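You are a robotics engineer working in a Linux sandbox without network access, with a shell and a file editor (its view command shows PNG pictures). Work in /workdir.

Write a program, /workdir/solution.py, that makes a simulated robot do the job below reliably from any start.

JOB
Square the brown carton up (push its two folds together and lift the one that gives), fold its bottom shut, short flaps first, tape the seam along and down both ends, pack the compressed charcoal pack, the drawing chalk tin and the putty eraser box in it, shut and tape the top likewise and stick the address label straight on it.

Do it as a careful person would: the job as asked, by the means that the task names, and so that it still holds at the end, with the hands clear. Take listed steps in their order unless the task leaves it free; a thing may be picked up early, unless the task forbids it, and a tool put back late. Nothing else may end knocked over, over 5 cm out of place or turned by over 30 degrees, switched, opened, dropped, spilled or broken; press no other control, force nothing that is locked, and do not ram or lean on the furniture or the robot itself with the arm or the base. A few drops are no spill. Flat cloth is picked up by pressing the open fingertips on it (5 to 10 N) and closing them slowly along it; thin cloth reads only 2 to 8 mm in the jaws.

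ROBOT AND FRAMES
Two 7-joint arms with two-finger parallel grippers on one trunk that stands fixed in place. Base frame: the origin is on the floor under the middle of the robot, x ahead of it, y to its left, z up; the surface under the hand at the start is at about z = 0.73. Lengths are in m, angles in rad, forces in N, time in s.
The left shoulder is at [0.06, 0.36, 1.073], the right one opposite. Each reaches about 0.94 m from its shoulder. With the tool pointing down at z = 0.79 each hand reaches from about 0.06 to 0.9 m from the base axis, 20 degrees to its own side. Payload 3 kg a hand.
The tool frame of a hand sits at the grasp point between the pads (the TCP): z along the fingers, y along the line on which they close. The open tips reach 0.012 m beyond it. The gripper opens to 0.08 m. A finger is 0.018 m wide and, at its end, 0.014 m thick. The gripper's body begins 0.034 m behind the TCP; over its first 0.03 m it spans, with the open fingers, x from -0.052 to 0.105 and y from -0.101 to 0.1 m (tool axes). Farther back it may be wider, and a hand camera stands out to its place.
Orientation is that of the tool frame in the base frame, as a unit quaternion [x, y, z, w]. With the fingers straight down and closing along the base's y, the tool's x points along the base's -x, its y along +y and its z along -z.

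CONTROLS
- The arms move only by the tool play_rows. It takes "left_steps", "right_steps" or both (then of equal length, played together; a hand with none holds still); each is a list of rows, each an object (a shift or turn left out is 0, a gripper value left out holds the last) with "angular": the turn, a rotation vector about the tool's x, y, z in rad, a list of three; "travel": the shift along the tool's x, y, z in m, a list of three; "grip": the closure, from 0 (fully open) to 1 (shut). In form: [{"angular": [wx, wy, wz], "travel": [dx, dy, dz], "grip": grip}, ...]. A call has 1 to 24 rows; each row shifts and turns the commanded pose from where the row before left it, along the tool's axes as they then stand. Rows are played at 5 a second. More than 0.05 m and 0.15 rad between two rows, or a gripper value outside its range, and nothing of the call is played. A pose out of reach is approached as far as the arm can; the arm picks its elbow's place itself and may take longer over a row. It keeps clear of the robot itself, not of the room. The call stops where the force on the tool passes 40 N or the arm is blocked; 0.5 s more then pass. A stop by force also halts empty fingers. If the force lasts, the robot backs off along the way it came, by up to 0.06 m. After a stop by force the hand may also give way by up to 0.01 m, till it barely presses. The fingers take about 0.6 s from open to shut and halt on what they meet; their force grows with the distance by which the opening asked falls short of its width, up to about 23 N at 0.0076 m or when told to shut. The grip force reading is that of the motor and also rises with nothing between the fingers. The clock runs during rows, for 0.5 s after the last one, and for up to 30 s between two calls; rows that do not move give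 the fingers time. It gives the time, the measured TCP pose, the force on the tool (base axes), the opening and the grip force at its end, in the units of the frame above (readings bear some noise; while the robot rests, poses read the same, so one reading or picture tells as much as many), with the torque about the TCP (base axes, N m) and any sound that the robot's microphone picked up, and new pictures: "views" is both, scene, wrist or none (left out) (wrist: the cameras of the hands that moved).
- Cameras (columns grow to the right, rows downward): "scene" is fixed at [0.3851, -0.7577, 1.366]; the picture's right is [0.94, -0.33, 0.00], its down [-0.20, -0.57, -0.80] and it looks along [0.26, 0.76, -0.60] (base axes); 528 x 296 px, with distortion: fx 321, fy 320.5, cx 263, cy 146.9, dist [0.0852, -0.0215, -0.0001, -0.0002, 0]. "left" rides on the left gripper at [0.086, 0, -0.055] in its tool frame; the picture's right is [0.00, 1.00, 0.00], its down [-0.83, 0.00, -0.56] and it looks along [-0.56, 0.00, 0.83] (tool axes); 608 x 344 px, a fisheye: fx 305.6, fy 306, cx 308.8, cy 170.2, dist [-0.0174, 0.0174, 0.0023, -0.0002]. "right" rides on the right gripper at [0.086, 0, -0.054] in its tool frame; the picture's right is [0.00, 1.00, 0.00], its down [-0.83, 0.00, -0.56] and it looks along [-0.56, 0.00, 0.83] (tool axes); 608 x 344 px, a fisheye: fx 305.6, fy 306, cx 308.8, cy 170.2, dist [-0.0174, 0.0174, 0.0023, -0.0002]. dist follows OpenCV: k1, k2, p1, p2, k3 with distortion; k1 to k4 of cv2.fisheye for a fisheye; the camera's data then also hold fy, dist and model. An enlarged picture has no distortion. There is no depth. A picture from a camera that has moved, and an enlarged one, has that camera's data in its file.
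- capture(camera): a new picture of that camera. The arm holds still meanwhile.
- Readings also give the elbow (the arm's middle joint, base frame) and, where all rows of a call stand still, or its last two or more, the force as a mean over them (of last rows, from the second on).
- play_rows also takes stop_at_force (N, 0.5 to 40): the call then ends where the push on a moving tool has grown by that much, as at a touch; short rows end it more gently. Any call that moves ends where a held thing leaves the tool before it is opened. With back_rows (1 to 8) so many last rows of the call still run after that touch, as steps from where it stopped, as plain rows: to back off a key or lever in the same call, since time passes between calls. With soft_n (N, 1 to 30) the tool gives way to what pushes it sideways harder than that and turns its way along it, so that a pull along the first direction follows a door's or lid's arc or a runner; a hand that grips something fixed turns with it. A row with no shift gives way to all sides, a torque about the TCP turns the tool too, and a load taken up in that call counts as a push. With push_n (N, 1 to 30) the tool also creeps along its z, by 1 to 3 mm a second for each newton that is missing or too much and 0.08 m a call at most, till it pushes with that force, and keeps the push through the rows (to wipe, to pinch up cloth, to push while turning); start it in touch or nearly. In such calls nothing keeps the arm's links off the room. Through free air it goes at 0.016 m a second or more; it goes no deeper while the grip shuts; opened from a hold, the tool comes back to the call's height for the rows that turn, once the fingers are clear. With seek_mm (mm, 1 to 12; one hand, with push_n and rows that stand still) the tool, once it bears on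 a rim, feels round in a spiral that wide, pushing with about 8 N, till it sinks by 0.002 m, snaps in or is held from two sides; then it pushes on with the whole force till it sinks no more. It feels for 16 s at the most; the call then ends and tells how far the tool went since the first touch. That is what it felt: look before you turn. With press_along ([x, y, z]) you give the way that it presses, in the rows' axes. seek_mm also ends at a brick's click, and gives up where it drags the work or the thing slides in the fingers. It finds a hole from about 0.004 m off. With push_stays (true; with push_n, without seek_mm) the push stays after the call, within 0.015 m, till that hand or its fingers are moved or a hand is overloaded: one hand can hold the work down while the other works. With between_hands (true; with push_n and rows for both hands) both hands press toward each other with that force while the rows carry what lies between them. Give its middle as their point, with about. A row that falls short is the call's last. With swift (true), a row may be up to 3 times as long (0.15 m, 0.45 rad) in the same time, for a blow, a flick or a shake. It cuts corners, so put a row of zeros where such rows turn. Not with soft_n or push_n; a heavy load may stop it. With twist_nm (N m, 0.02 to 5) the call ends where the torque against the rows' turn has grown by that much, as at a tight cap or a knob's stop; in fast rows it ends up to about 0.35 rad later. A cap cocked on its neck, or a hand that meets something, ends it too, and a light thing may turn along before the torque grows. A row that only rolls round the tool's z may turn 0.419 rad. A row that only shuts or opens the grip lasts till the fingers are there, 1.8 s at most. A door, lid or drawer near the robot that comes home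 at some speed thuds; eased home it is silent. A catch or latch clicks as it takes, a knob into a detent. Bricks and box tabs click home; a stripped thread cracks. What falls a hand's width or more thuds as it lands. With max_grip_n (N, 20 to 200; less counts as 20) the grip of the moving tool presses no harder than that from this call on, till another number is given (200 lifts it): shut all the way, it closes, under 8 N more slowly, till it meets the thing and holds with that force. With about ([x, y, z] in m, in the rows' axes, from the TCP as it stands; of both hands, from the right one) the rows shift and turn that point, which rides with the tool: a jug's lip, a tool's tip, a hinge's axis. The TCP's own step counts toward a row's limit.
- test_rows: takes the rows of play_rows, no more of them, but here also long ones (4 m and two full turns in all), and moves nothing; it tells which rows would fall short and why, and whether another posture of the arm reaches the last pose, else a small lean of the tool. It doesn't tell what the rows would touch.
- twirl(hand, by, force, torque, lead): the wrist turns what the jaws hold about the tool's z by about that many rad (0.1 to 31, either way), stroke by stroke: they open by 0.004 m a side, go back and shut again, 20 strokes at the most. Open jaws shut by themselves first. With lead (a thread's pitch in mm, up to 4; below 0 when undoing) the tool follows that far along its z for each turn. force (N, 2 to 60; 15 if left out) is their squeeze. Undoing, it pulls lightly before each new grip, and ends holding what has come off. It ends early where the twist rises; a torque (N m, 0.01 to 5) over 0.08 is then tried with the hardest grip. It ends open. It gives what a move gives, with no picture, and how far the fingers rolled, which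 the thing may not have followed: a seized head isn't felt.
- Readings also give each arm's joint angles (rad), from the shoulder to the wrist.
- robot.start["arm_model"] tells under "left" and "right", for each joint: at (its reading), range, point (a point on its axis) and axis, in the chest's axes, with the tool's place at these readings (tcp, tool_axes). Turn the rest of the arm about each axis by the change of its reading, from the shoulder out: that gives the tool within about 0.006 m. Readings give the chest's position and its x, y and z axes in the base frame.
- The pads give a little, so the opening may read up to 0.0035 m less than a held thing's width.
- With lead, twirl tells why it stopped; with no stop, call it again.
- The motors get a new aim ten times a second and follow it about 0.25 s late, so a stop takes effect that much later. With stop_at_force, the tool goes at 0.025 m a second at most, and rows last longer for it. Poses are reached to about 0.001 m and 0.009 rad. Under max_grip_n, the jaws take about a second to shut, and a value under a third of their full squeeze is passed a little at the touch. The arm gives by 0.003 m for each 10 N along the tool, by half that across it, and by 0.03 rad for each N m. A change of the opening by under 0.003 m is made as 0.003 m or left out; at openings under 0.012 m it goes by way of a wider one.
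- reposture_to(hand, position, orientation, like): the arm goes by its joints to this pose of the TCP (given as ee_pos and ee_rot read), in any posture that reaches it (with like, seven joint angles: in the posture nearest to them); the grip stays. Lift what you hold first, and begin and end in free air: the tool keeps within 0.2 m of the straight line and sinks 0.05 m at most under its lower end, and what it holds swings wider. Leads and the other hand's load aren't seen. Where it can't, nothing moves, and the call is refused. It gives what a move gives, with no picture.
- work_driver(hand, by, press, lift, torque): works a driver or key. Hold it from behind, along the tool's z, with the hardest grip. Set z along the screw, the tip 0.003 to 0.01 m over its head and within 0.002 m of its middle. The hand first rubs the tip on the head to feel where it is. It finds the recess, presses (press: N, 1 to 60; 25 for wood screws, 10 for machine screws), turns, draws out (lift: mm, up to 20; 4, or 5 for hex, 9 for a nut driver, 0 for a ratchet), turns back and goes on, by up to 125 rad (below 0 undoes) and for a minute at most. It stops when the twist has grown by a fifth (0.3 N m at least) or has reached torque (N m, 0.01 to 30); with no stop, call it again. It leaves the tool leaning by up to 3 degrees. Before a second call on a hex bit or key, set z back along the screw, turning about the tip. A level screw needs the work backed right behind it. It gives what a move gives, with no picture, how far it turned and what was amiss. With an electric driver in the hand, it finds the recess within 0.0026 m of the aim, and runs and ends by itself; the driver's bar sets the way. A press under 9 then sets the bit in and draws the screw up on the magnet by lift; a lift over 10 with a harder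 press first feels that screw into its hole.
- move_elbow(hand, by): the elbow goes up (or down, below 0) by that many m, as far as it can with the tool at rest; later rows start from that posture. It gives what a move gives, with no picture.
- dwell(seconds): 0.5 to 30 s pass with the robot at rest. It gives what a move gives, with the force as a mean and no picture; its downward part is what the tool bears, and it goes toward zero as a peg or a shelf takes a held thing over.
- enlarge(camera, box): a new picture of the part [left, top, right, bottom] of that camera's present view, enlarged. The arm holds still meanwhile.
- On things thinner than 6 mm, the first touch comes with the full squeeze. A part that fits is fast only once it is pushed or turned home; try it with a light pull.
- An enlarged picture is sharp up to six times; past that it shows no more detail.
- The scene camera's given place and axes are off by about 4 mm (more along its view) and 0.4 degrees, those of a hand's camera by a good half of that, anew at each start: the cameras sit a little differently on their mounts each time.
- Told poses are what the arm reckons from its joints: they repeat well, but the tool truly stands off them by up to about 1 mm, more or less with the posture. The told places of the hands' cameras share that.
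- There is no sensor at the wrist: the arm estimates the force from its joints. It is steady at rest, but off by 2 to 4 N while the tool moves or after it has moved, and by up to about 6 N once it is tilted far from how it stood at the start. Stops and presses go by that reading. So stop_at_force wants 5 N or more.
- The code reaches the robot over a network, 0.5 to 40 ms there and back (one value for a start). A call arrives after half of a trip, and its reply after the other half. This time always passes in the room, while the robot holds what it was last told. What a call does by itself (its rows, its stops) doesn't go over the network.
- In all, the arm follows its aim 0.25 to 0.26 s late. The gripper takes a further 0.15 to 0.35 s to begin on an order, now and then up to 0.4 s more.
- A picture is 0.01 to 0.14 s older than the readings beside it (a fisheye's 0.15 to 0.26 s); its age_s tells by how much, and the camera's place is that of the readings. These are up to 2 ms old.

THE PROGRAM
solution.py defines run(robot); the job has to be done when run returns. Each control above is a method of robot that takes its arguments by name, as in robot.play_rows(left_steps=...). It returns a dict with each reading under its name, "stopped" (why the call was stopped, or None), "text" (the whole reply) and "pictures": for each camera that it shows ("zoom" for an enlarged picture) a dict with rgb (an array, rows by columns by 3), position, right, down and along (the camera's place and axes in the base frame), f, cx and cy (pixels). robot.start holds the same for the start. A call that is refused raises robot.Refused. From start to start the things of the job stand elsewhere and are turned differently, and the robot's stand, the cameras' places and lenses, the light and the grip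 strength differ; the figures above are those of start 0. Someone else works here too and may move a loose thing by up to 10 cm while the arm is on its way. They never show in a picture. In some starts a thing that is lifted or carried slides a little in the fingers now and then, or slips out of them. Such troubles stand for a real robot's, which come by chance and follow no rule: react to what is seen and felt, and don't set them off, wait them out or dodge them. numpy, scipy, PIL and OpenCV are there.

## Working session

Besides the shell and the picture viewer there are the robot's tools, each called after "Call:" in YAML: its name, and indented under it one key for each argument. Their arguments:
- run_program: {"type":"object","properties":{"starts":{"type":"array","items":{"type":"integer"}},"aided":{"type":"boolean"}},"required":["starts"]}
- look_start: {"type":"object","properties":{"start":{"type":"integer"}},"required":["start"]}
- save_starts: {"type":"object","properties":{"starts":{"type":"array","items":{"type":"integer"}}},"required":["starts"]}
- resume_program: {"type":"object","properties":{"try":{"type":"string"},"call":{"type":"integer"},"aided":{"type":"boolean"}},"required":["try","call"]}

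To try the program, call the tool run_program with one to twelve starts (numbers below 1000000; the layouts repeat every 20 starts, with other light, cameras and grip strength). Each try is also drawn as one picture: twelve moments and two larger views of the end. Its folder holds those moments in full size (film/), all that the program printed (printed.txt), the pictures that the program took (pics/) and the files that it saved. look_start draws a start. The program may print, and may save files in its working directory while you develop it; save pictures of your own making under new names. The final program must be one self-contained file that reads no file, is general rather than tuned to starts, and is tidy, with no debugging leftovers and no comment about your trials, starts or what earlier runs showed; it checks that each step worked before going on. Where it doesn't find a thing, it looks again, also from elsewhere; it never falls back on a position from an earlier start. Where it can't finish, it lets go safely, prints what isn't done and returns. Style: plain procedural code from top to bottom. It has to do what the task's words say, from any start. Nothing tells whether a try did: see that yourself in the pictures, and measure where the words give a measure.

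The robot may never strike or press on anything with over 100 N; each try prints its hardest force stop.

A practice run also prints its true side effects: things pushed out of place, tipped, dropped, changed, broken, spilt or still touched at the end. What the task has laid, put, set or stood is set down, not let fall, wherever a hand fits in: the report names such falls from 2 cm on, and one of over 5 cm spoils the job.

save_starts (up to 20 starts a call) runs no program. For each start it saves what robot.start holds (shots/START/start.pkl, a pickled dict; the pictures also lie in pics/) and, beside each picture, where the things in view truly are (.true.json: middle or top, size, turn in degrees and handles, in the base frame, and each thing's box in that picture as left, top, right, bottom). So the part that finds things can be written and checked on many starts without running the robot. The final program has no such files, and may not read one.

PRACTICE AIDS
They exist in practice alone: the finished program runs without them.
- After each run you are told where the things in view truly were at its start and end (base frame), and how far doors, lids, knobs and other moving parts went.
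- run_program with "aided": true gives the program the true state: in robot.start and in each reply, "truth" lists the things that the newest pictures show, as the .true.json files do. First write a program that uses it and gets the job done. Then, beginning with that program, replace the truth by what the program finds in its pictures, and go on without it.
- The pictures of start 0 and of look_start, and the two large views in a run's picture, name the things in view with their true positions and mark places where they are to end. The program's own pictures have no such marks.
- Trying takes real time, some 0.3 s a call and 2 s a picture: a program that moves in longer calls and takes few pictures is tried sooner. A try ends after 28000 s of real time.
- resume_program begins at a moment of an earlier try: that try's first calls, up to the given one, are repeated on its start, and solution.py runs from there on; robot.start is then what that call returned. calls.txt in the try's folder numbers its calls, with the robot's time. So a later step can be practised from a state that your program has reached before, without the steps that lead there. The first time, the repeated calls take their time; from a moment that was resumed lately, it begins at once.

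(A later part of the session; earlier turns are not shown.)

```bash
cd /workdir && cat src/a_head.py src/b_shapes.py src/c_robot.py
```

```text
"""Makes up a carton, packs it, tapes it and labels it with two arms.

Poses are 4 x 4 matrices in the base frame. Lengths are in m, angles in degrees, forces in N.
A carton's frame lies in the middle of its four walls, x along the seam and z up.
"""
import re

import cv2
import numpy as np
from scipy.optimize import least_squares
from scipy.spatial.transform import Rotation

LEFT, RIGHT = "left", "right"
HANDS = (LEFT, RIGHT)
SIDE = {LEFT: 1, RIGHT: -1}
X, Y, Z = np.eye(3)
TABLE = 0.73
TIP = 0.012                    # the fingertips reach this far beyond the TCP
FINGER_HALF = 0.009
JAWS = 0.08
WRIST = 0.207                  # behind the TCP
ARM = 0.77                     # from the shoulder to the wrist, at the most
CAMERA = np.array([0.086, 0, -0.055])      # in the tool's frame
OVERHEAD = TABLE + 0.31        # a hand this high clears the carton on its open flaps

CARD = 0.0035
HALF_LENGTH, HALF_WIDTH = 0.11, 0.08       # inside
LONG_HINGE, SHORT_HINGE = 0.0455, 0.042    # above the middle of the walls
LONG_FLAP, SHORT_FLAP = 0.0815, 0.08
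ON_FLAPS = LONG_HINGE + LONG_FLAP          # height of the middle while it stands on open flaps
ON_BOTTOM = LONG_HINGE + CARD / 2
LID = LONG_HINGE + CARD
FLAT_HALF = HALF_LENGTH + HALF_WIDTH
FOLD_GAP = 0.05                # the jaws' opening while they square the carton up
ASKEW = -40                    # the carton's turn at which each hand reaches one short flap

ROLL_RADIUS, ROLL_HALF = 0.055, 0.023      # the tape gun's frame is in the middle of its roll, z toward the hub
ROLL_HEIGHT = 0.027            # while the gun lies on its side
HUB_RADIUS, ROLLER_RADIUS = 0.037, 0.012
ROLLER = np.array([0.105, -0.0602, 0.005])
HANDLE = np.array([-0.072, -0.0257, 0.001])       # where it is held: near the roll, or the gun droops
HANDLE_BOX = ((-0.188, -0.0362, -0.012), (-0.06, -0.0162, 0.013))
GUN_RESTS = ((0, 0), (180, 0), (-90, -20), (-90, 10), (-90, 45), (-90, 180))     # tilt and pitch
BOTTOM_TAPE_END, TOP_TAPE_END = 0.054, 0.049       # how far the roller goes down each end

BOARD = TABLE + 0.018
GOODS = {"charcoal pack": ("print", (0.13, 0.05, 0.024)),
         "chalk tin": ("teal", (0.095, 0.046, 0.022)),
         "eraser box": ("yellow", (0.066, 0.044, 0.034))}
LABEL_SIZE = (0.114, 0.076)
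LABEL_TOP = TABLE + 0.075
LABEL_TAB = LABEL_SIZE[0] / 3  # the end that is held and bends up

STATE = {}


class Trouble(Exception):
    """A step did not go as it should."""


class Slip(Trouble):
    """A held thing has moved in the jaws, or left them."""


# ---------------------------------------------------------------- geometry

def shift(x=0.0, y=0.0, z=0.0):
    pose = np.eye(4)
    pose[:3, 3] = x, y, z
    return pose


def turn(axis, degrees):
    pose = np.eye(4)
    pose[:3, :3] = Rotation.from_rotvec(np.radians(degrees) * axis).as_matrix()
    return pose


def placed(x, y, z, yaw):
    return shift(x, y, z) @ turn(Z, yaw)


def raised(pose, height):
    return shift(z=height) @ pose


def apply(pose, points):
    return np.asarray(points, float) @ pose[:3, :3].T + pose[:3, 3]


def yaw_of(pose):
    return np.degrees(np.arctan2(pose[1, 0], pose[0, 0]))


def wrap(degrees, period=360):
    return (degrees + period / 2) % period - period / 2


def sin(degrees):
    return np.sin(np.radians(degrees))


def cos(degrees):
    return np.cos(np.radians(degrees))


def rotation_between(a, b):
    return Rotation.from_matrix(a[:3, :3].T @ b[:3, :3]).as_rotvec()


def apart(a, b):
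    """Distance and angle between two poses."""
    return np.linalg.norm(a[:3, 3] - b[:3, 3]), np.degrees(np.linalg.norm(rotation_between(a, b)))


def blend(a, b, share):
    pose = a @ turn(rotation_between(a, b), np.degrees(share))
    pose[:3, 3] = a[:3, 3] + share * (b[:3, 3] - a[:3, 3])
    return pose


DOWN = turn(Y, 180)            # fingers down, the hand's camera toward -x
GUN_GRIP = shift(*HANDLE) @ DOWN
SHOULDER = {hand: np.array([0.06, SIDE[hand] * 0.36, 1.073]) for hand in HANDS}
REST = {LEFT: shift(0.48, 0.16, 1.1) @ DOWN, RIGHT: shift(0.48, -0.58, 1.1) @ DOWN}


def fingertip(point, attitude, along_x=0.0, along_y=0.0):
    """The tool pose that puts a spot of the fingertips' plane at a point."""
    return shift(*point) @ attitude @ DOWN @ shift(-along_x, -along_y, -TIP)


def overreach(hand, pose):
    """How much nearer to the shoulder a pose has to come to be within reach, as a level vector."""
    out = apply(pose, (0, 0, -WRIST)) - SHOULDER[hand]
    level = np.hypot(*out[:2])
    return max(0, level - np.sqrt(ARM ** 2 - out[2] ** 2)) / level * out * (1, 1, 0)


def within_reach(hand, pose):
    return shift(*-overreach(hand, pose)) @ pose


def lean_to_reach(x, y):
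    """How far the right hand has to lean to get to a spot near the table."""
    return np.degrees(np.arcsin(min(0.75, np.linalg.norm(overreach(RIGHT, shift(x + 0.02, y, TABLE) @ DOWN)) / WRIST)))


def lookout(point, heading, distance, dip):
    """The tool pose whose camera has a point in the part of its picture that the fingers leave free."""
    eye = placed(*point, heading) @ shift(-distance * cos(dip), 0, distance * sin(dip))
    return eye @ turn(Y, dip - 64) @ DOWN @ shift(*-CAMERA)


# ---------------------------------------------------------------- where the hands go on the carton

def near_fold_stop(corner, squeeze=0.0):
    """Both fingers against the flat carton's near fold, giving room as the wall over it rises."""
    room = max(0, 0.042 + (CARD - 0.058 * cos(corner)) / sin(corner))
    lean = np.interp(corner, (20, 40), (7, 0))
    return fingertip((squeeze - room, 0, 0.0012 + 2 * FINGER_HALF * sin(lean)), turn(Y, -lean), -FINGER_HALF)


def far_fold_lift(corner, squeeze=0.0, press=0.0, lean=25):
    """The far fold in the nook of one leaning finger; measured from the near fold, like near_fold_stop."""
    point = (2 * HALF_LENGTH + 2 * HALF_WIDTH * cos(corner) + 0.001 * sin(corner) - squeeze, 0,
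             CARD + 2 * HALF_WIDTH * sin(corner) - 0.001 - press)
    return fingertip(point, turn(Y, np.interp(corner, (50, 90), (lean, 3))) @ turn(Z, 90), 0, -FOLD_GAP / 2)


def fold_hold(hand, corner, squeeze=0.0, **lift):
    return near_fold_stop(corner, squeeze) if hand == LEFT else far_fold_lift(corner, squeeze, **lift)


def flap_pinch(side, outward):
    """Jaws on the edge of a long flap that leans outward by that angle."""
    hinge = shift(0, side * HALF_WIDTH, LONG_HINGE) @ turn(X, -side * outward)
    return hinge @ shift(0, side * CARD / 2, LONG_FLAP - 0.016) @ DOWN


def short_flap_push(hand, angle):
    """One finger of the open hand on the outside of a short flap that is folded in by that angle."""
    end = -SIDE[hand]
    hinge = shift(end * HALF_LENGTH, 0, SHORT_HINGE) @ turn(Y, -end * angle)
    point = apply(hinge, (end * 0.0115, 0, 0.05))
    return shift(*point) @ turn(Y, end * 25) @ turn(Z, 90) @ DOWN @ shift(0, -end * 0.047, -0.005)


def short_flap_pinch(hand):
    """Jaws astride an end of the carton, to squeeze its short flap toward the inside of the wall."""
    end = -SIDE[hand]
    return fingertip((end * (HALF_LENGTH + CARD), 0, 0), turn(Y, end * 25) @ turn(Z, 90), 0, -end * 0.0135)


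def long_flap_push(hand, angle, reach):
    """Both fingers on the outside of a long flap that is folded in by that angle."""
    point = apply(shift(-HALF_WIDTH, 0, LONG_HINGE) @ turn(Y, angle), (-0.0145, 0, reach))
    return turn(Z, -90 * SIDE[hand]) @ shift(*point) @ turn(Y, -35) @ DOWN @ shift(z=-0.003)


def long_flap_spread(hand, outward, reach=0.06):
    """Both fingers on the inside of a long flap that leans outward by that angle."""
    point = apply(shift(-HALF_WIDTH, 0, LONG_HINGE) @ turn(Y, -outward), (0, 0, reach))
    return turn(Z, -90 * SIDE[hand]) @ fingertip(point, turn(Y, -20), FINGER_HALF)


def seam_hold(height, along=-0.06):
    """A finger on each long flap, beside the seam."""
    return fingertip((along, 0, LID + height), turn(Y, -25), FINGER_HALF)


def side_hold(height):
    """Both fingers on the left long flap, out of the tape gun's way."""
    return turn(Z, -90) @ fingertip((-0.062, 0, LID + height), turn(Y, -35), FINGER_HALF)


def wall_press(hand, gap, roll, lean):
    """Fingertips end on against a long wall. At roll 0 the cameras hang down; lean lifts the wrists."""
    point = (-HALF_WIDTH - CARD - gap - FINGER_HALF * abs(sin(lean)), 0, 0)
    return turn(Y, roll) @ turn(Z, -90 * SIDE[hand]) @ fingertip(point, turn(Y, lean - 90))


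def roller_at(along, height, lean):
    """The tape gun's frame with its roller over the seam and its handle leaning toward the robot."""
    upright = np.eye(4)
    upright[:3, :3] = np.column_stack([-Z, X, -Y])
    return shift(along, 0, LID + height) @ turn(Y, -lean) @ upright @ shift(*-ROLLER)


def label_hold(crease, pitch):
    """Jaws on the label's tab, pitched down along the label; crease is the frame where the tab ends."""
    return crease @ turn(Y, pitch - 90) @ turn(Z, -90) @ DOWN @ shift(z=-0.02 - TIP)


def label_pin(height):
    """One finger of the open right hand on the label's far end, leaning away from the left hand."""
    return turn(Z, -90) @ fingertip((0.015, LABEL_TAB, height), turn(Y, 45), -FINGER_HALF, -0.047)


# ---------------------------------------------------------------- shapes, as arrays of four-cornered faces

BLOCK_FACES = np.array([[[int(bit) for bit in f"{corner:03b}"] for corner in face] for face in
                        ((0, 1, 3, 2), (4, 5, 7, 6), (0, 1, 5, 4), (2, 3, 7, 6), (0, 2, 6, 4), (1, 3, 7, 5))])


def block(pose, low, high):
    return apply(pose, np.where(BLOCK_FACES, high, low))


def carton_shape(corner=90, upper=(0, 0, 0, 0), lower=0):
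    """corner is the angle between the walls; upper, how far the left, right, far and near flaps are folded in."""
    x, y = HALF_WIDTH * cos(corner), HALF_WIDTH * sin(corner)
    walls = ((placed(x, y, 0, 0), HALF_LENGTH, LONG_HINGE, LONG_FLAP),
             (placed(-x, -y, 0, 180), HALF_LENGTH, LONG_HINGE, LONG_FLAP),
             (placed(HALF_LENGTH, 0, 0, corner - 180), HALF_WIDTH, SHORT_HINGE, SHORT_FLAP),
             (placed(-HALF_LENGTH, 0, 0, corner), HALF_WIDTH, SHORT_HINGE, SHORT_FLAP))
    faces = []
    for (wall, half, hinge, flap), fold in zip(walls, upper):
        faces.append(block(wall, (-half, 0, -hinge), (half, CARD, hinge)))
        for end, angle in ((wall, fold), (wall @ turn(Y, 180), lower)):
            faces.append(block(end @ shift(z=hinge) @ turn(X, angle), (0.002 - half, 0, 0), (half - 0.002, CARD, flap)))
    return np.concatenate(faces)


def lying_frame(x, y, yaw, corner):
    """The carton's frame when it lies on the long wall whose middle is at x, y."""
    return placed(x, y, TABLE + CARD, yaw) @ turn(X, 90) @ shift(HALF_WIDTH * cos(corner), HALF_WIDTH * sin(corner))


def lying_shape(x, y, yaw, corner):
    return apply(lying_frame(x, y, yaw, corner), carton_shape(corner))


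def flat_shape(x, y, yaw, corner=2):
    """The flat carton, with the middle between its two folds at x, y."""
    return lying_shape(x - HALF_WIDTH * cos(yaw), y - HALF_WIDTH * sin(yaw), yaw, corner)


def standing_shape(x, y, yaw, corner, *upper):
    return apply(placed(x, y, TABLE + ON_FLAPS, yaw), carton_shape(corner, upper))


def upright_shape(x, y, yaw, corner, *upper):
    return apply(placed(x, y, TABLE + ON_BOTTOM, yaw), carton_shape(corner, upper, 90))


def drum(middle, radius, half, sides):
    rim = np.array([(radius * cos(angle), radius * sin(angle), 0) for angle in np.linspace(0, 360, sides + 1)])
    mantle = [(a - half * Z, b - half * Z, b + half * Z, a + half * Z) for a, b in zip(rim, rim[1:])]
    ends = [np.vstack([0 * Z, rim[i:i + 3]]) + end * half * Z for i in range(0, sides, 2) for end in (-1, 1)]
    return np.concatenate([mantle, ends]) + middle


def gun_frame(x, y, yaw, tilt=0, pitch=0):
    """tilt turns the tape gun off its side, and pitch turns it about the axis of its roll."""
    height = ROLL_RADIUS * abs(sin(tilt)) + ROLL_HEIGHT * abs(cos(tilt))
    return placed(x, y, TABLE + height, yaw) @ turn(X, tilt) @ turn(Z, pitch)


GUN_RED = np.concatenate([block(shift(), *HANDLE_BOX), drum(ROLL_HALF * Z, HUB_RADIUS, 0.001, 18)])
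GUN_PLATE = np.array([(x, y, -ROLL_HEIGHT) for x, y in ((-0.075, 0.013), (0.026, 0.015), (0.06, -0.053), (-0.075, -0.044),
                                                       (0.109, -0.058), (0.103, -0.063))])[[[0, 1, 2, 3], [1, 4, 5, 2]]]
GUN_WHOLE = np.concatenate([block(shift(), *HANDLE_BOX), drum(0, ROLL_RADIUS, ROLL_HALF, 18), GUN_PLATE,
                            drum(ROLLER * (1, 1, 0), ROLLER_RADIUS, ROLL_HALF, 6),
                            block(placed(0.042, 0.036, 0, -50), (0, 0, -ROLL_HALF), (0.112, 0.0005, ROLL_HALF))])


def gun_shape(x, y, yaw):
    """The handle and the hub of the tape gun, as it lies on its side."""
    return apply(gun_frame(x, y, yaw), GUN_RED)


def fallen_gun_shape(*numbers):
    return apply(gun_frame(*numbers), GUN_WHOLE)


def sheet_shape(length, width, height):
    """The shape of a level rectangle, by its x, y and yaw."""
    corners = [[(x * length / 2, y * width / 2, 0) for x, y in ((-1, -1), (1, -1), (1, 1), (-1, 1))]]
    return lambda x, y, yaw: apply(placed(x, y, height, yaw), corners)


def goods_shape(name, foot):
    """The coloured part of a thing whose underside is at that height, by its x, y and yaw."""
    colour, (length, width, height) = GOODS[name]
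    if colour == "print":
        return sheet_shape(length - 0.006, width - 0.006, foot + height)
    half = np.array([length / 2 - 0.001, width / 2 - 0.001])
    return lambda x, y, yaw: block(placed(x, y, foot, yaw), (*-half, 0), (*half, height - 0.001))


# ---------------------------------------------------------------- moving

def call(control, **arguments):
    reply = getattr(STATE["robot"], control)(**arguments)
    STATE["readings"].update(reply)
    return reply


def reading(hand, name):
    return STATE["readings"][f"{hand}_{name}"]


def force(hand):
    return np.array(reading(hand, "contact_force"))


def tool(hand):
    pose = shift(*reading(hand, "ee_pos"))
    pose[:3, :3] = Rotation.from_quat(reading(hand, "ee_rot")).as_matrix()
    return pose


def aim(hand):
    return STATE["aim"][hand]


def play(paths, speed=0.22, spin=40, gap=None, touch=None):
    """Takes the hands through their poses in step. With touch, tells whether a push of that force ended the move."""
    hands = list(paths)
    track = [[aim(hand) for hand in hands]]
    for goals in zip(*paths.values()):
        legs = list(zip(track[-1], goals))
        seconds = max(np.max(np.divide(apart(*leg), (speed, spin))) for leg in legs)
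        count = max(1, int(np.ceil(5 * seconds - 1e-6)))
        track += [[blend(*leg, (row + 1) / count) for leg in legs] for row in range(count)]

    for first in range(1, len(track), 24):
        arguments = {"stop_at_force": touch} if touch else {}
        for index, hand in enumerate(hands):
            poses = [row[index] for row in track[first - 1:first + 24]]
            arguments[f"{hand}_steps"] = [
                {"travel": (np.linalg.inv(a) @ b)[:3, 3].tolist(), "angular": rotation_between(a, b).tolist(),
                 **({} if gap is None else {"grip": 1 - gap / JAWS})} for a, b in zip(poses, poses[1:])]
            STATE["aim"][hand] = poses[-1]
        reply = call("play_rows", **arguments)
        STATE["heard"] += reply["text"]
        short = "out of reach" in reply["text"] or any(apart(tool(hand), aim(hand))[0] > 0.025 for hand in hands)
        if reply["stopped"] or short:
            STATE["aim"].update({hand: tool(hand) for hand in hands})
        if gap is None:
            check_holds(hands, "left the tool" in reply["text"], reply["stopped"] and not touch)
        if "left the tool" in reply["text"] and reply["stopped"]:      # a flap has yielded to the jaws
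            rest_of_track = track[first - 1 + int(re.search(r"in row (\d+)", reply["stopped"]).group(1)):]
            return play(dict(zip(hands, zip(*rest_of_track))), speed, spin, gap, touch)
        if touch and reply["stopped"]:
            return True
        expect(not reply["stopped"] and not short, reply["stopped"] or "a pose is out of reach")
    return False


def check_holds(hands, told_of_loss, halted):
    """What a hand has lost is to be looked for under it. Halted fingers have to be shut again to tell."""
    for hand in hands:
        name = STATE["held"][hand]
        if name and halted:
            set_jaws(hand, 0)
        if name and (told_of_loss or reading(hand, "opening") < STATE["width"][hand] / 2 - 0.001):
            STATE["held"][hand] = None
            STATE["foot"].pop(name, None)
            STATE[name] = (*tool(hand)[:2, 3], STATE[name][2])
            raise Slip(f"the {name} slipped out of the jaws")


def move(hand, *poses, **options):
    return play({hand: poses}, **options)


def both(pose_of, rows, **options):
    """Moves both hands through pose_of(hand, *row)."""
    return play({hand: [pose_of(hand, *row) for row in rows] for hand in HANDS}, **options)


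def set_jaws(hand, gap):
    move(hand, aim(hand), gap=gap)
    return reading(hand, "opening")


def seize(hand, name, least, most):
    """Shuts the jaws. Tells whether they hold something of the right width."""
    STATE["held"][hand], STATE["width"][hand] = name, 0
    STATE["width"][hand] = set_jaws(hand, 0)
    STATE["held"][hand] = name if least <= STATE["width"][hand] <= most else None
    return bool(STATE["held"][hand])


def release(hand, gap):
    STATE["held"][hand] = None
    set_jaws(hand, gap)


def lean_and_heading(pose):
    """Splits a hand's attitude, so that its wrist can be led round the side on which it turns freely."""
    axis = np.cross(-Z, pose[:3, 2])
    size = np.linalg.norm(axis) + 1e-9
    lean = axis / size * np.degrees(np.arctan2(size, -pose[2, 2]))
    return lean, yaw_of(turn(lean, -1) @ pose @ DOWN)


def posture(hand, pose):
    """Joint angles for a pose, with the upper arm untwisted and the elbow not out to the left."""
    model = STATE["arm model"][hand]
    home = shift(*model["tcp"])
    home[:3, :3] = np.transpose(model["tool_axes"])

    def misses(joints):
        links = [shift(*STATE["readings"]["chest position"])]
        for point, axis, change in zip(np.array(model["point"]), np.array(model["axis"]), np.degrees(joints - model["at"])):
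            links.append(links[-1] @ shift(*point) @ turn(axis, change) @ shift(*-point))
        reached, elbow = links[7] @ home, apply(links[3], model["point"][3])
        return np.r_[(reached - pose)[:3, 3], 0.3 * rotation_between(reached, pose), 0.01 * joints[2], 0.3 * max(0, elbow[1] - 0.35)]

    return least_squares(misses, model["at"], bounds=np.transpose(model["range"])).x


def overhead(hand, pose):
    return within_reach(hand, raised(pose, max(0, OVERHEAD + 0.02 - pose[2, 3])))


def straighten(hand, goal):
    """Keeps the elbow clear of the room: untwists the upper arm, and goes by the joints where the left arm folds up."""
    folds_up = hand == LEFT and np.linalg.norm(apply(goal, (0, 0, -WRIST)) - SHOULDER[hand]) < 0.56
    if not folds_up and abs(reading(hand, "joint angles")[2]) < 0.45:
        return
    if aim(hand)[2, 3] < OVERHEAD:
        move(hand, overhead(hand, aim(hand)))
    pose = overhead(hand, goal) if folds_up else tool(hand)
    try:
        reply = call("reposture_to", hand=hand, position=pose[:3, 3].tolist(), like=posture(hand, pose).tolist(),
                     orientation=Rotation.from_matrix(pose[:3, :3]).as_quat().tolist())
    except STATE["robot"].Refused:
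        return
    STATE["aim"][hand] = tool(hand)
    expect(not reply["stopped"], reply["stopped"])


def travel(goals, height=OVERHEAD, gap=None):
    """Takes each hand up to a height, over to its goal and down to it, and lets it settle there."""
    paths = {}
    for hand, goal in goals.items():
        if height >= OVERHEAD and not STATE["held"][hand]:
            straighten(hand, goal)
        ends = [np.r_[pose[:2, 3], max(pose[2, 3], height), np.r_[lean_and_heading(pose)]] for pose in (aim(hand), goal)]
        paths[hand] = [within_reach(hand, shift(*spot[:3]) @ turn(spot[3:6], 1) @ turn(Z, spot[6]) @ DOWN)
                       for spot in np.linspace(*ends, 4)] + [goal] * 3
    play(paths, gap=gap)
    STATE["aim"].update({hand: tool(hand) for hand in goals})


def rest(*hands):
    goals = {hand: REST[hand] for hand in hands if apart(aim(hand), REST[hand])[0] > 0.01}
    if goals:
        travel(goals)


def expect(condition, complaint, kind=Trouble):
    if not condition:
        raise kind(complaint)
```

```bash
cd /workdir && cat src/d_vision.py
```

```text
# ---------------------------------------------------------------- seeing

SURE, LIKELY = 0.8, 0.55       # shares of an outline that match


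def ramp(values, zero, one):
    return np.clip((values - zero) / (one - zero), 0, 1)


def disc(size):
    return cv2.getStructuringElement(cv2.MORPH_ELLIPSE, (size, size))


def project(view, points):
    """Fisheye pixels of points in the base frame."""
    x, y, z = np.moveaxis(apply(np.linalg.inv(view["camera"]), points), -1, 0)
    radius = np.hypot(x, y) + 1e-9
    angle = np.arctan2(radius, z)
    scale = angle * np.polyval([*view["dist"][3::-1], 1], angle ** 2) / radius
    return np.stack([view["cx"] + view["f"] * x * scale, view["cy"] + view["fy"] * y * scale], axis=-1)


def table_colour(hand, logs):
    """The table's colour in a picture: at first that of the greenest large part, later that of what looks alike."""
    if hand not in STATE["green"]:
        green = cv2.blur(2 * logs[..., 1] - logs[..., 0] - logs[..., 2], (9, 9))
        STATE["green"][hand] = np.median(logs[np.abs(green - np.percentile(green, 90)) < 0.06], axis=0)
    off = logs - STATE["green"][hand]
    alike = (np.ptp(off, axis=2) < 0.12) & (off[..., 1] > -1)
    if alike.mean() > 0.08:
        STATE["green"][hand] = np.median(logs[alike], axis=0)
    return STATE["green"][hand]


def make_view(hand, picture, tool, opening):
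    """A picture with its camera's pose, its colours balanced on the green table, and the fingers blanked out."""
    view = {key: picture[key] for key in ("f", "fy", "cx", "cy", "dist")}
    told = np.eye(4)
    told[:3] = np.column_stack([picture[key] for key in ("right", "down", "along", "position")])
    told[:3, :3] = Rotation.from_matrix(told[:3, :3]).as_matrix()
    view.update(hand=hand, told=told, camera=told @ STATE["mount"][hand])

    logs = np.log(cv2.GaussianBlur(np.asarray(picture["rgb"], np.float32), (0, 0), 0.6) + 3)
    logs = logs - table_colour(hand, logs)
    view.update(red=logs[..., 0] - logs[..., 1] - 0.21, blue=logs[..., 2] - logs[..., 1] - 0.14,
                light=logs.mean(axis=2), hidden=np.zeros(logs.shape[:2], np.uint8))

    for side in (-1, 1):
        finger = [(x, side * (opening / 2 + y), z) for x in (-0.014, 0.014)
                  for y, z in ((-0.002, 0.015), (0.018, 0.015), (-0.002, -0.034), (0.042, -0.034))]
        cv2.fillConvexPoly(view["hidden"], cv2.convexHull(project(view, apply(tool, finger)).astype(np.int32)), 1)
    return view


def colour_map(view, colour):
    """How well each pixel fits a colour, from 0 to 1; not a number where the fingers hide the view."""
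    red, blue, light = view["red"], view["blue"], view["light"]
    yellow = np.minimum(ramp(blue, -0.35, -0.75), ramp(red + 0.3 * blue, 0.06, -0.02))
    if colour == "light":
        fits = light
    elif colour == "tape":     # more orange than card from above, and glossier from the side
        fits = cv2.blur(red - blue + light, (5, 5))
    elif colour == "brown":
        fits = np.minimum(ramp(red, -0.15, 0.13), ramp(blue, -0.1, -0.22)) * (1 - yellow)
    elif colour == "green":
        fits = ramp(np.hypot(red + 0.21, blue + 0.14), 0.18, 0.1)
    elif colour == "red":
        fits = np.minimum(ramp(red, 0.3, 0.8), ramp(red + blue, -0.1, 0.5))
    elif colour == "gun":
        bright = np.fmax(ramp(red - blue, 0.6, 0.9), colour_map(view, "red"))
        steel = ramp(np.hypot(cv2.blur(red, (3, 3)), cv2.blur(blue, (3, 3))), 0.17, 0.12) * ramp(light, 0.45, 0.3)
        fits = np.maximum(bright, cv2.erode(steel, disc(3)) * cv2.dilate(bright, disc(61)))
    elif colour == "yellow":
        fits = yellow * ramp(red, -0.12, 0)
    elif colour == "teal":
        fits = ramp(red, -0.28, -0.5) * ramp(light, -2.1, -1.7)
    elif colour == "print":
        ground = cv2.morphologyEx(light, cv2.MORPH_OPEN, disc(9))
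        tint = cv2.dilate(np.hypot(*(cv2.blur(hue, (5, 5)) for hue in (red, blue))), disc(3))
        fits = ramp(np.exp(light) - np.exp(ground), 0.08, 0.2) * ramp(ground, 0.1, -0.1) * ramp(tint, 0.22, 0.16)
    else:
        fits = ramp(light, 0.15, 0.55) * ramp(np.hypot(red, blue), 0.26, 0.1)
    if colour in ("yellow", "teal", "print", "white", "gun"):
        fits = cv2.morphologyEx(fits, cv2.MORPH_CLOSE, disc({"print": 21, "gun": 15}.get(colour, 9)))
    return np.where(view["hidden"], np.nan, fits).astype(np.float32)


def sample(view, colour, points):
    """The colour's fit at a table of points in the base frame; not a number where they are out of sight."""
    if ("map", colour) not in view:
        view["map", colour] = colour_map(view, colour)
    pixels = project(view, points).astype(np.float32)
    return cv2.remap(view["map", colour], pixels[..., 0], pixels[..., 1], cv2.INTER_LINEAR, borderValue=np.nan)


def on_edges(faces, edge, share):
    starts, ends = faces.reshape(-1, 3), np.roll(faces, -1, axis=1).reshape(-1, 3)
    return starts[edge] + share[:, None] * (ends - starts)[edge]


def outline(faces, view):
    """Spots on a shape's outline in a view: each one's edge, its share along that edge, and the way outward."""
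    eye = view["camera"][:3, 3]
    runs = (np.roll(faces, -1, axis=1) - faces).reshape(-1, 3)
    counts = np.round(np.linalg.norm(runs, axis=1) / 0.008).astype(int)
    edge = np.repeat(np.arange(len(runs)), counts)
    share = np.concatenate([(np.arange(count) + 0.5) / max(count, 1) for count in counts])
    rays = on_edges(faces, edge, share) - eye
    across = np.cross(runs[edge], rays)
    across /= np.linalg.norm(across, axis=1, keepdims=True)
    fences = np.cross(faces - eye, runs.reshape(faces.shape)).reshape(-1, 3)

    def covered(step):
        sides = ((rays + step * across) @ fences.T > 0).reshape(len(rays), -1, 4).sum(axis=2)
        return (sides % 4 == 0).any(axis=1)

    ahead, behind = covered(0.0003) | covered(0.005), covered(-0.0003) | covered(-0.005)
    keep = ahead != behind
    return edge[keep], share[keep], np.where(ahead[:, None], -across, across)[keep]


def edge_targets(faces, view, colour, span):
    """Where the colour ends near each visible spot of the outline, as (edge, share, way outward, point, offset)."""
    edge, share, outward = outline(faces, view)
    points = on_edges(faces, edge, share)
    offsets = np.arange(-span - 0.004, span + 0.00401, 0.00025)
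    profiles = sample(view, colour, points[:, None] + offsets[:, None] * outward[:, None])
    seen = ~np.isnan(profiles[:, np.abs(offsets) < 0.004]).any(axis=1)
    kernel = np.sign(np.arange(16, -17, -1)) * np.hanning(35)[1:-1]
    drops = np.lib.stride_tricks.sliding_window_view(profiles, 33, axis=1) @ kernel / kernel[:16].sum()
    drops = np.nan_to_num(drops) * (1 - 0.3 * np.abs(offsets[16:-16]) / span)
    found = seen & (drops.max(axis=1) > 0.2)
    offset = offsets[16:-16][drops.argmax(axis=1)]
    targets = points + offset[:, None] * outward
    match = (found & (np.abs(offset) < 0.003)).sum() / max(seen.sum(), 0.4 * len(seen), 1)
    return edge[found], share[found], outward[found], targets[found], match


def mount_error(numbers):
    return shift(*numbers[:3]) @ turn(numbers[3:], 1)


def fit(views, colour, shape, guess, spread, mounts=False):
    """Adjusts a shape's numbers till its outline lies on the colour's edges. Gives them, and the share that matches.

    With mounts, six more numbers for each hand tell how its camera sits off the told place.
    """
    count = len(guess)
    guess = np.r_[guess, np.zeros(12 * mounts)]
    spread = np.r_[spread, np.tile(np.repeat((0.001, 0.1), 3), 2 * mounts)]

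    def faces_in_views(steps):
        numbers = guess + steps * spread
        faces = shape(*numbers[:count])
        if not mounts:
            return [faces] * len(views)
        errors = dict(zip(HANDS, numbers[count:].reshape(2, 6)))
        return [apply(view["camera"] @ np.linalg.inv(view["told"] @ mount_error(errors[view["hand"]])), faces)
                for view in views]

    def misses(steps):
        return np.concatenate([steps] + [1000 * np.sum((on_edges(faces, edge, share) - points) * outward, axis=1)
                                         for faces, (edge, share, outward, points, _) in zip(faces_in_views(steps), targets)])

    best = np.zeros(len(guess))
    for span in (0.02, 0.012, 0.006, 0.004):
        targets = [edge_targets(faces, view, colour, span) for faces, view in zip(faces_in_views(best), views)]
        best = least_squares(misses, best, loss="cauchy", f_scale=200 * span, max_nfev=8).x
    match = np.mean([edge_targets(faces, view, colour, 0.006)[-1] for faces, view in zip(faces_in_views(best), views)])
    return guess + best * spread, match


def search(views, colour, shape, guess, reach, yaws, step):
    """The x, y and yaw on a grid round the guess at which the shape best fits the colour."""
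    line = np.arange(-np.ceil(reach / step), np.ceil(reach / step) + 1) * step
    moves = np.array([(x, y, 0) for x in line for y in line if np.hypot(x, y) < reach + step])
    best = (-np.inf, guess)
    for yaw in yaws:
        faces = shape(*guess[:2], guess[2] + yaw, *guess[3:])
        scores = np.zeros(len(moves))
        for view in views:
            edge, share, outward = outline(faces, view)
            pick = np.linspace(0, len(edge) - 1, 60).astype(int)
            points = on_edges(faces, edge[pick], share[pick]) + moves[:, None]
            for side in (-1, 1):
                fits = sample(view, colour, points + side * step * outward[pick])
                scores -= side * np.nan_to_num(fits - 0.5).mean(axis=1)
        if scores.max() > best[0]:
            x, y, _ = moves[scores.argmax()]
            best = (scores.max(), (guess[0] + x, guess[1] + y, guess[2] + yaw, *guess[3:]))
    return best[1]


def pictures(hands):
    return [make_view(hand, call("capture", camera=hand)["pictures"][hand], tool(hand), reading(hand, "opening"))
            for hand in hands]


def look_at(point, hands, heading, distance, dip):
    """Pictures of a point, each hand looking from its own side."""
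    travel({hand: within_reach(hand, lookout(point, -SIDE[hand] * heading, distance, dip)) for hand in hands})
    return pictures(hands)


def spot(views, colour, shape, guess, spread, reach=0.13, yaws=range(-30, 31, 10), step=0.012):
    """Fits a shape at the guess, and searches round it where that is no good."""
    numbers, match = fit(views, colour, shape, guess, spread)
    if match > SURE:
        return numbers, match
    searched = fit(views, colour, shape, search(views, colour, shape, guess, reach, yaws, step), spread)
    return searched if searched[1] > match else (numbers, match)


def find_carton(height, *forms):
    """Looks at the carton with both hands' cameras, from further sides if need be.

    A form is a shape, a guess at its angles and their spread. Gives the shape that fits best, and its numbers.
    """
    for heading, distance, reach, swing in ((45, 0.45, 0.13, 30), (65, 0.5, 0.2, 90), (55, 0.42, 0.3, 90)):
        STATE["views"] = look_at((*STATE["carton"][:2], TABLE + height), HANDS, heading, distance, 46)
        fits = [spot(STATE["views"], "brown", shape, (*STATE["carton"], *angles), (0.03, 0.03, 10, *spread),
                     reach, range(-swing, swing + 1, 10)) for shape, angles, spread in forms]
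        best = np.argmax([match for _, match in fits])
        numbers, match = fits[best]
        if match > LIKELY:
            STATE["carton"] = numbers[:3]
            return forms[best][0], numbers
    raise Trouble("the carton is not seen as it should be")


def find_small(hand, name, colour, shape, reach=0.13):
    """Looks for a thing with one hand's camera, from further sides if need be."""
    x, y, _ = STATE[name]
    for heading, distance, wider in ((0, 0.36, 0), (50, 0.4, 0.05), (-40, 0.5, 0.2)):
        views = look_at((x, y, TABLE + 0.03), [hand], heading, distance, 64)
        numbers, match = spot(views, colour, shape, STATE[name], (0.03, 0.03, 20), reach + wider, range(-180, 180, 15), 0.01)
        if match > LIKELY:
            STATE[name] = numbers
            return views
    raise Trouble(f"the {name} is not to be seen")


def fit_fallen_gun(views, rest, reach):
    """A pose of the tape gun near one of its rests, and how well it matches; not at all if its handle is not red."""
    numbers, match = spot(views, "gun", fallen_gun_shape, (*STATE["tape gun"], *rest), (0.03, 0.03, 20, 3, 15),
                          reach, range(-180, 180, 15))
    handle = apply(gun_frame(*numbers), [[HANDLE - back * X for back in np.arange(0.015, 0.105, 0.005)]])
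    return numbers, match * (np.mean(np.fmax.reduce([sample(view, "red", handle) for view in views]) > 0.5) > 0.6)


def find_gun():
    """The tape gun's x, y, yaw, tilt and pitch, however it has come to rest."""
    views = []
    for heading, distance, reach in ((20, 0.4, 0.15), (70, 0.42, 0.25), (0, 0.5, 0.3), (50, 0.55, 0.4)):
        views = views[-1:] + look_at((*STATE["tape gun"][:2], TABLE + 0.03), [RIGHT], heading, distance, 60)
        numbers, match = spot(views[-1:], "red", gun_shape, STATE["tape gun"], (0.03, 0.03, 20), reach, range(-180, 180, 15))
        if match > SURE:
            STATE["tape gun"] = numbers
            return (*numbers, 0, 0)
        if len(views) > 1:
            (x, y, yaw, tilt, pitch), match = max((fit_fallen_gun(views, rest, reach) for rest in GUN_RESTS), key=lambda found: found[1])
            if match > 0.2:
                STATE["tape gun"] = (x, y, wrap(yaw + pitch * round(cos(tilt))))
            if match > 0.4:
                return (*STATE["tape gun"], tilt, pitch * abs(round(sin(tilt))))
    raise Trouble("the tape gun is not to be seen")


def hover_over(hand, name, colour, shape, hover_of, gap):
    """Brings a hand close to a thing, till a look from there shows the thing where the hand expects it."""
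    for _ in range(4):
        travel({hand: hover_of(*STATE[name])}, TABLE + 0.2, gap)
        numbers, match = spot(pictures([hand]), colour, shape, STATE[name], (0.03, 0.03, 20), step=0.008)
        if match <= LIKELY:
            find_small(hand, name, colour, shape)
            continue
        distance, angle = apart(hover_of(*numbers), hover_of(*STATE[name]))
        STATE[name] = numbers
        if distance < 0.012 and angle < 6:
            return numbers
    raise Trouble(f"the {name} is not seen clearly enough")
```

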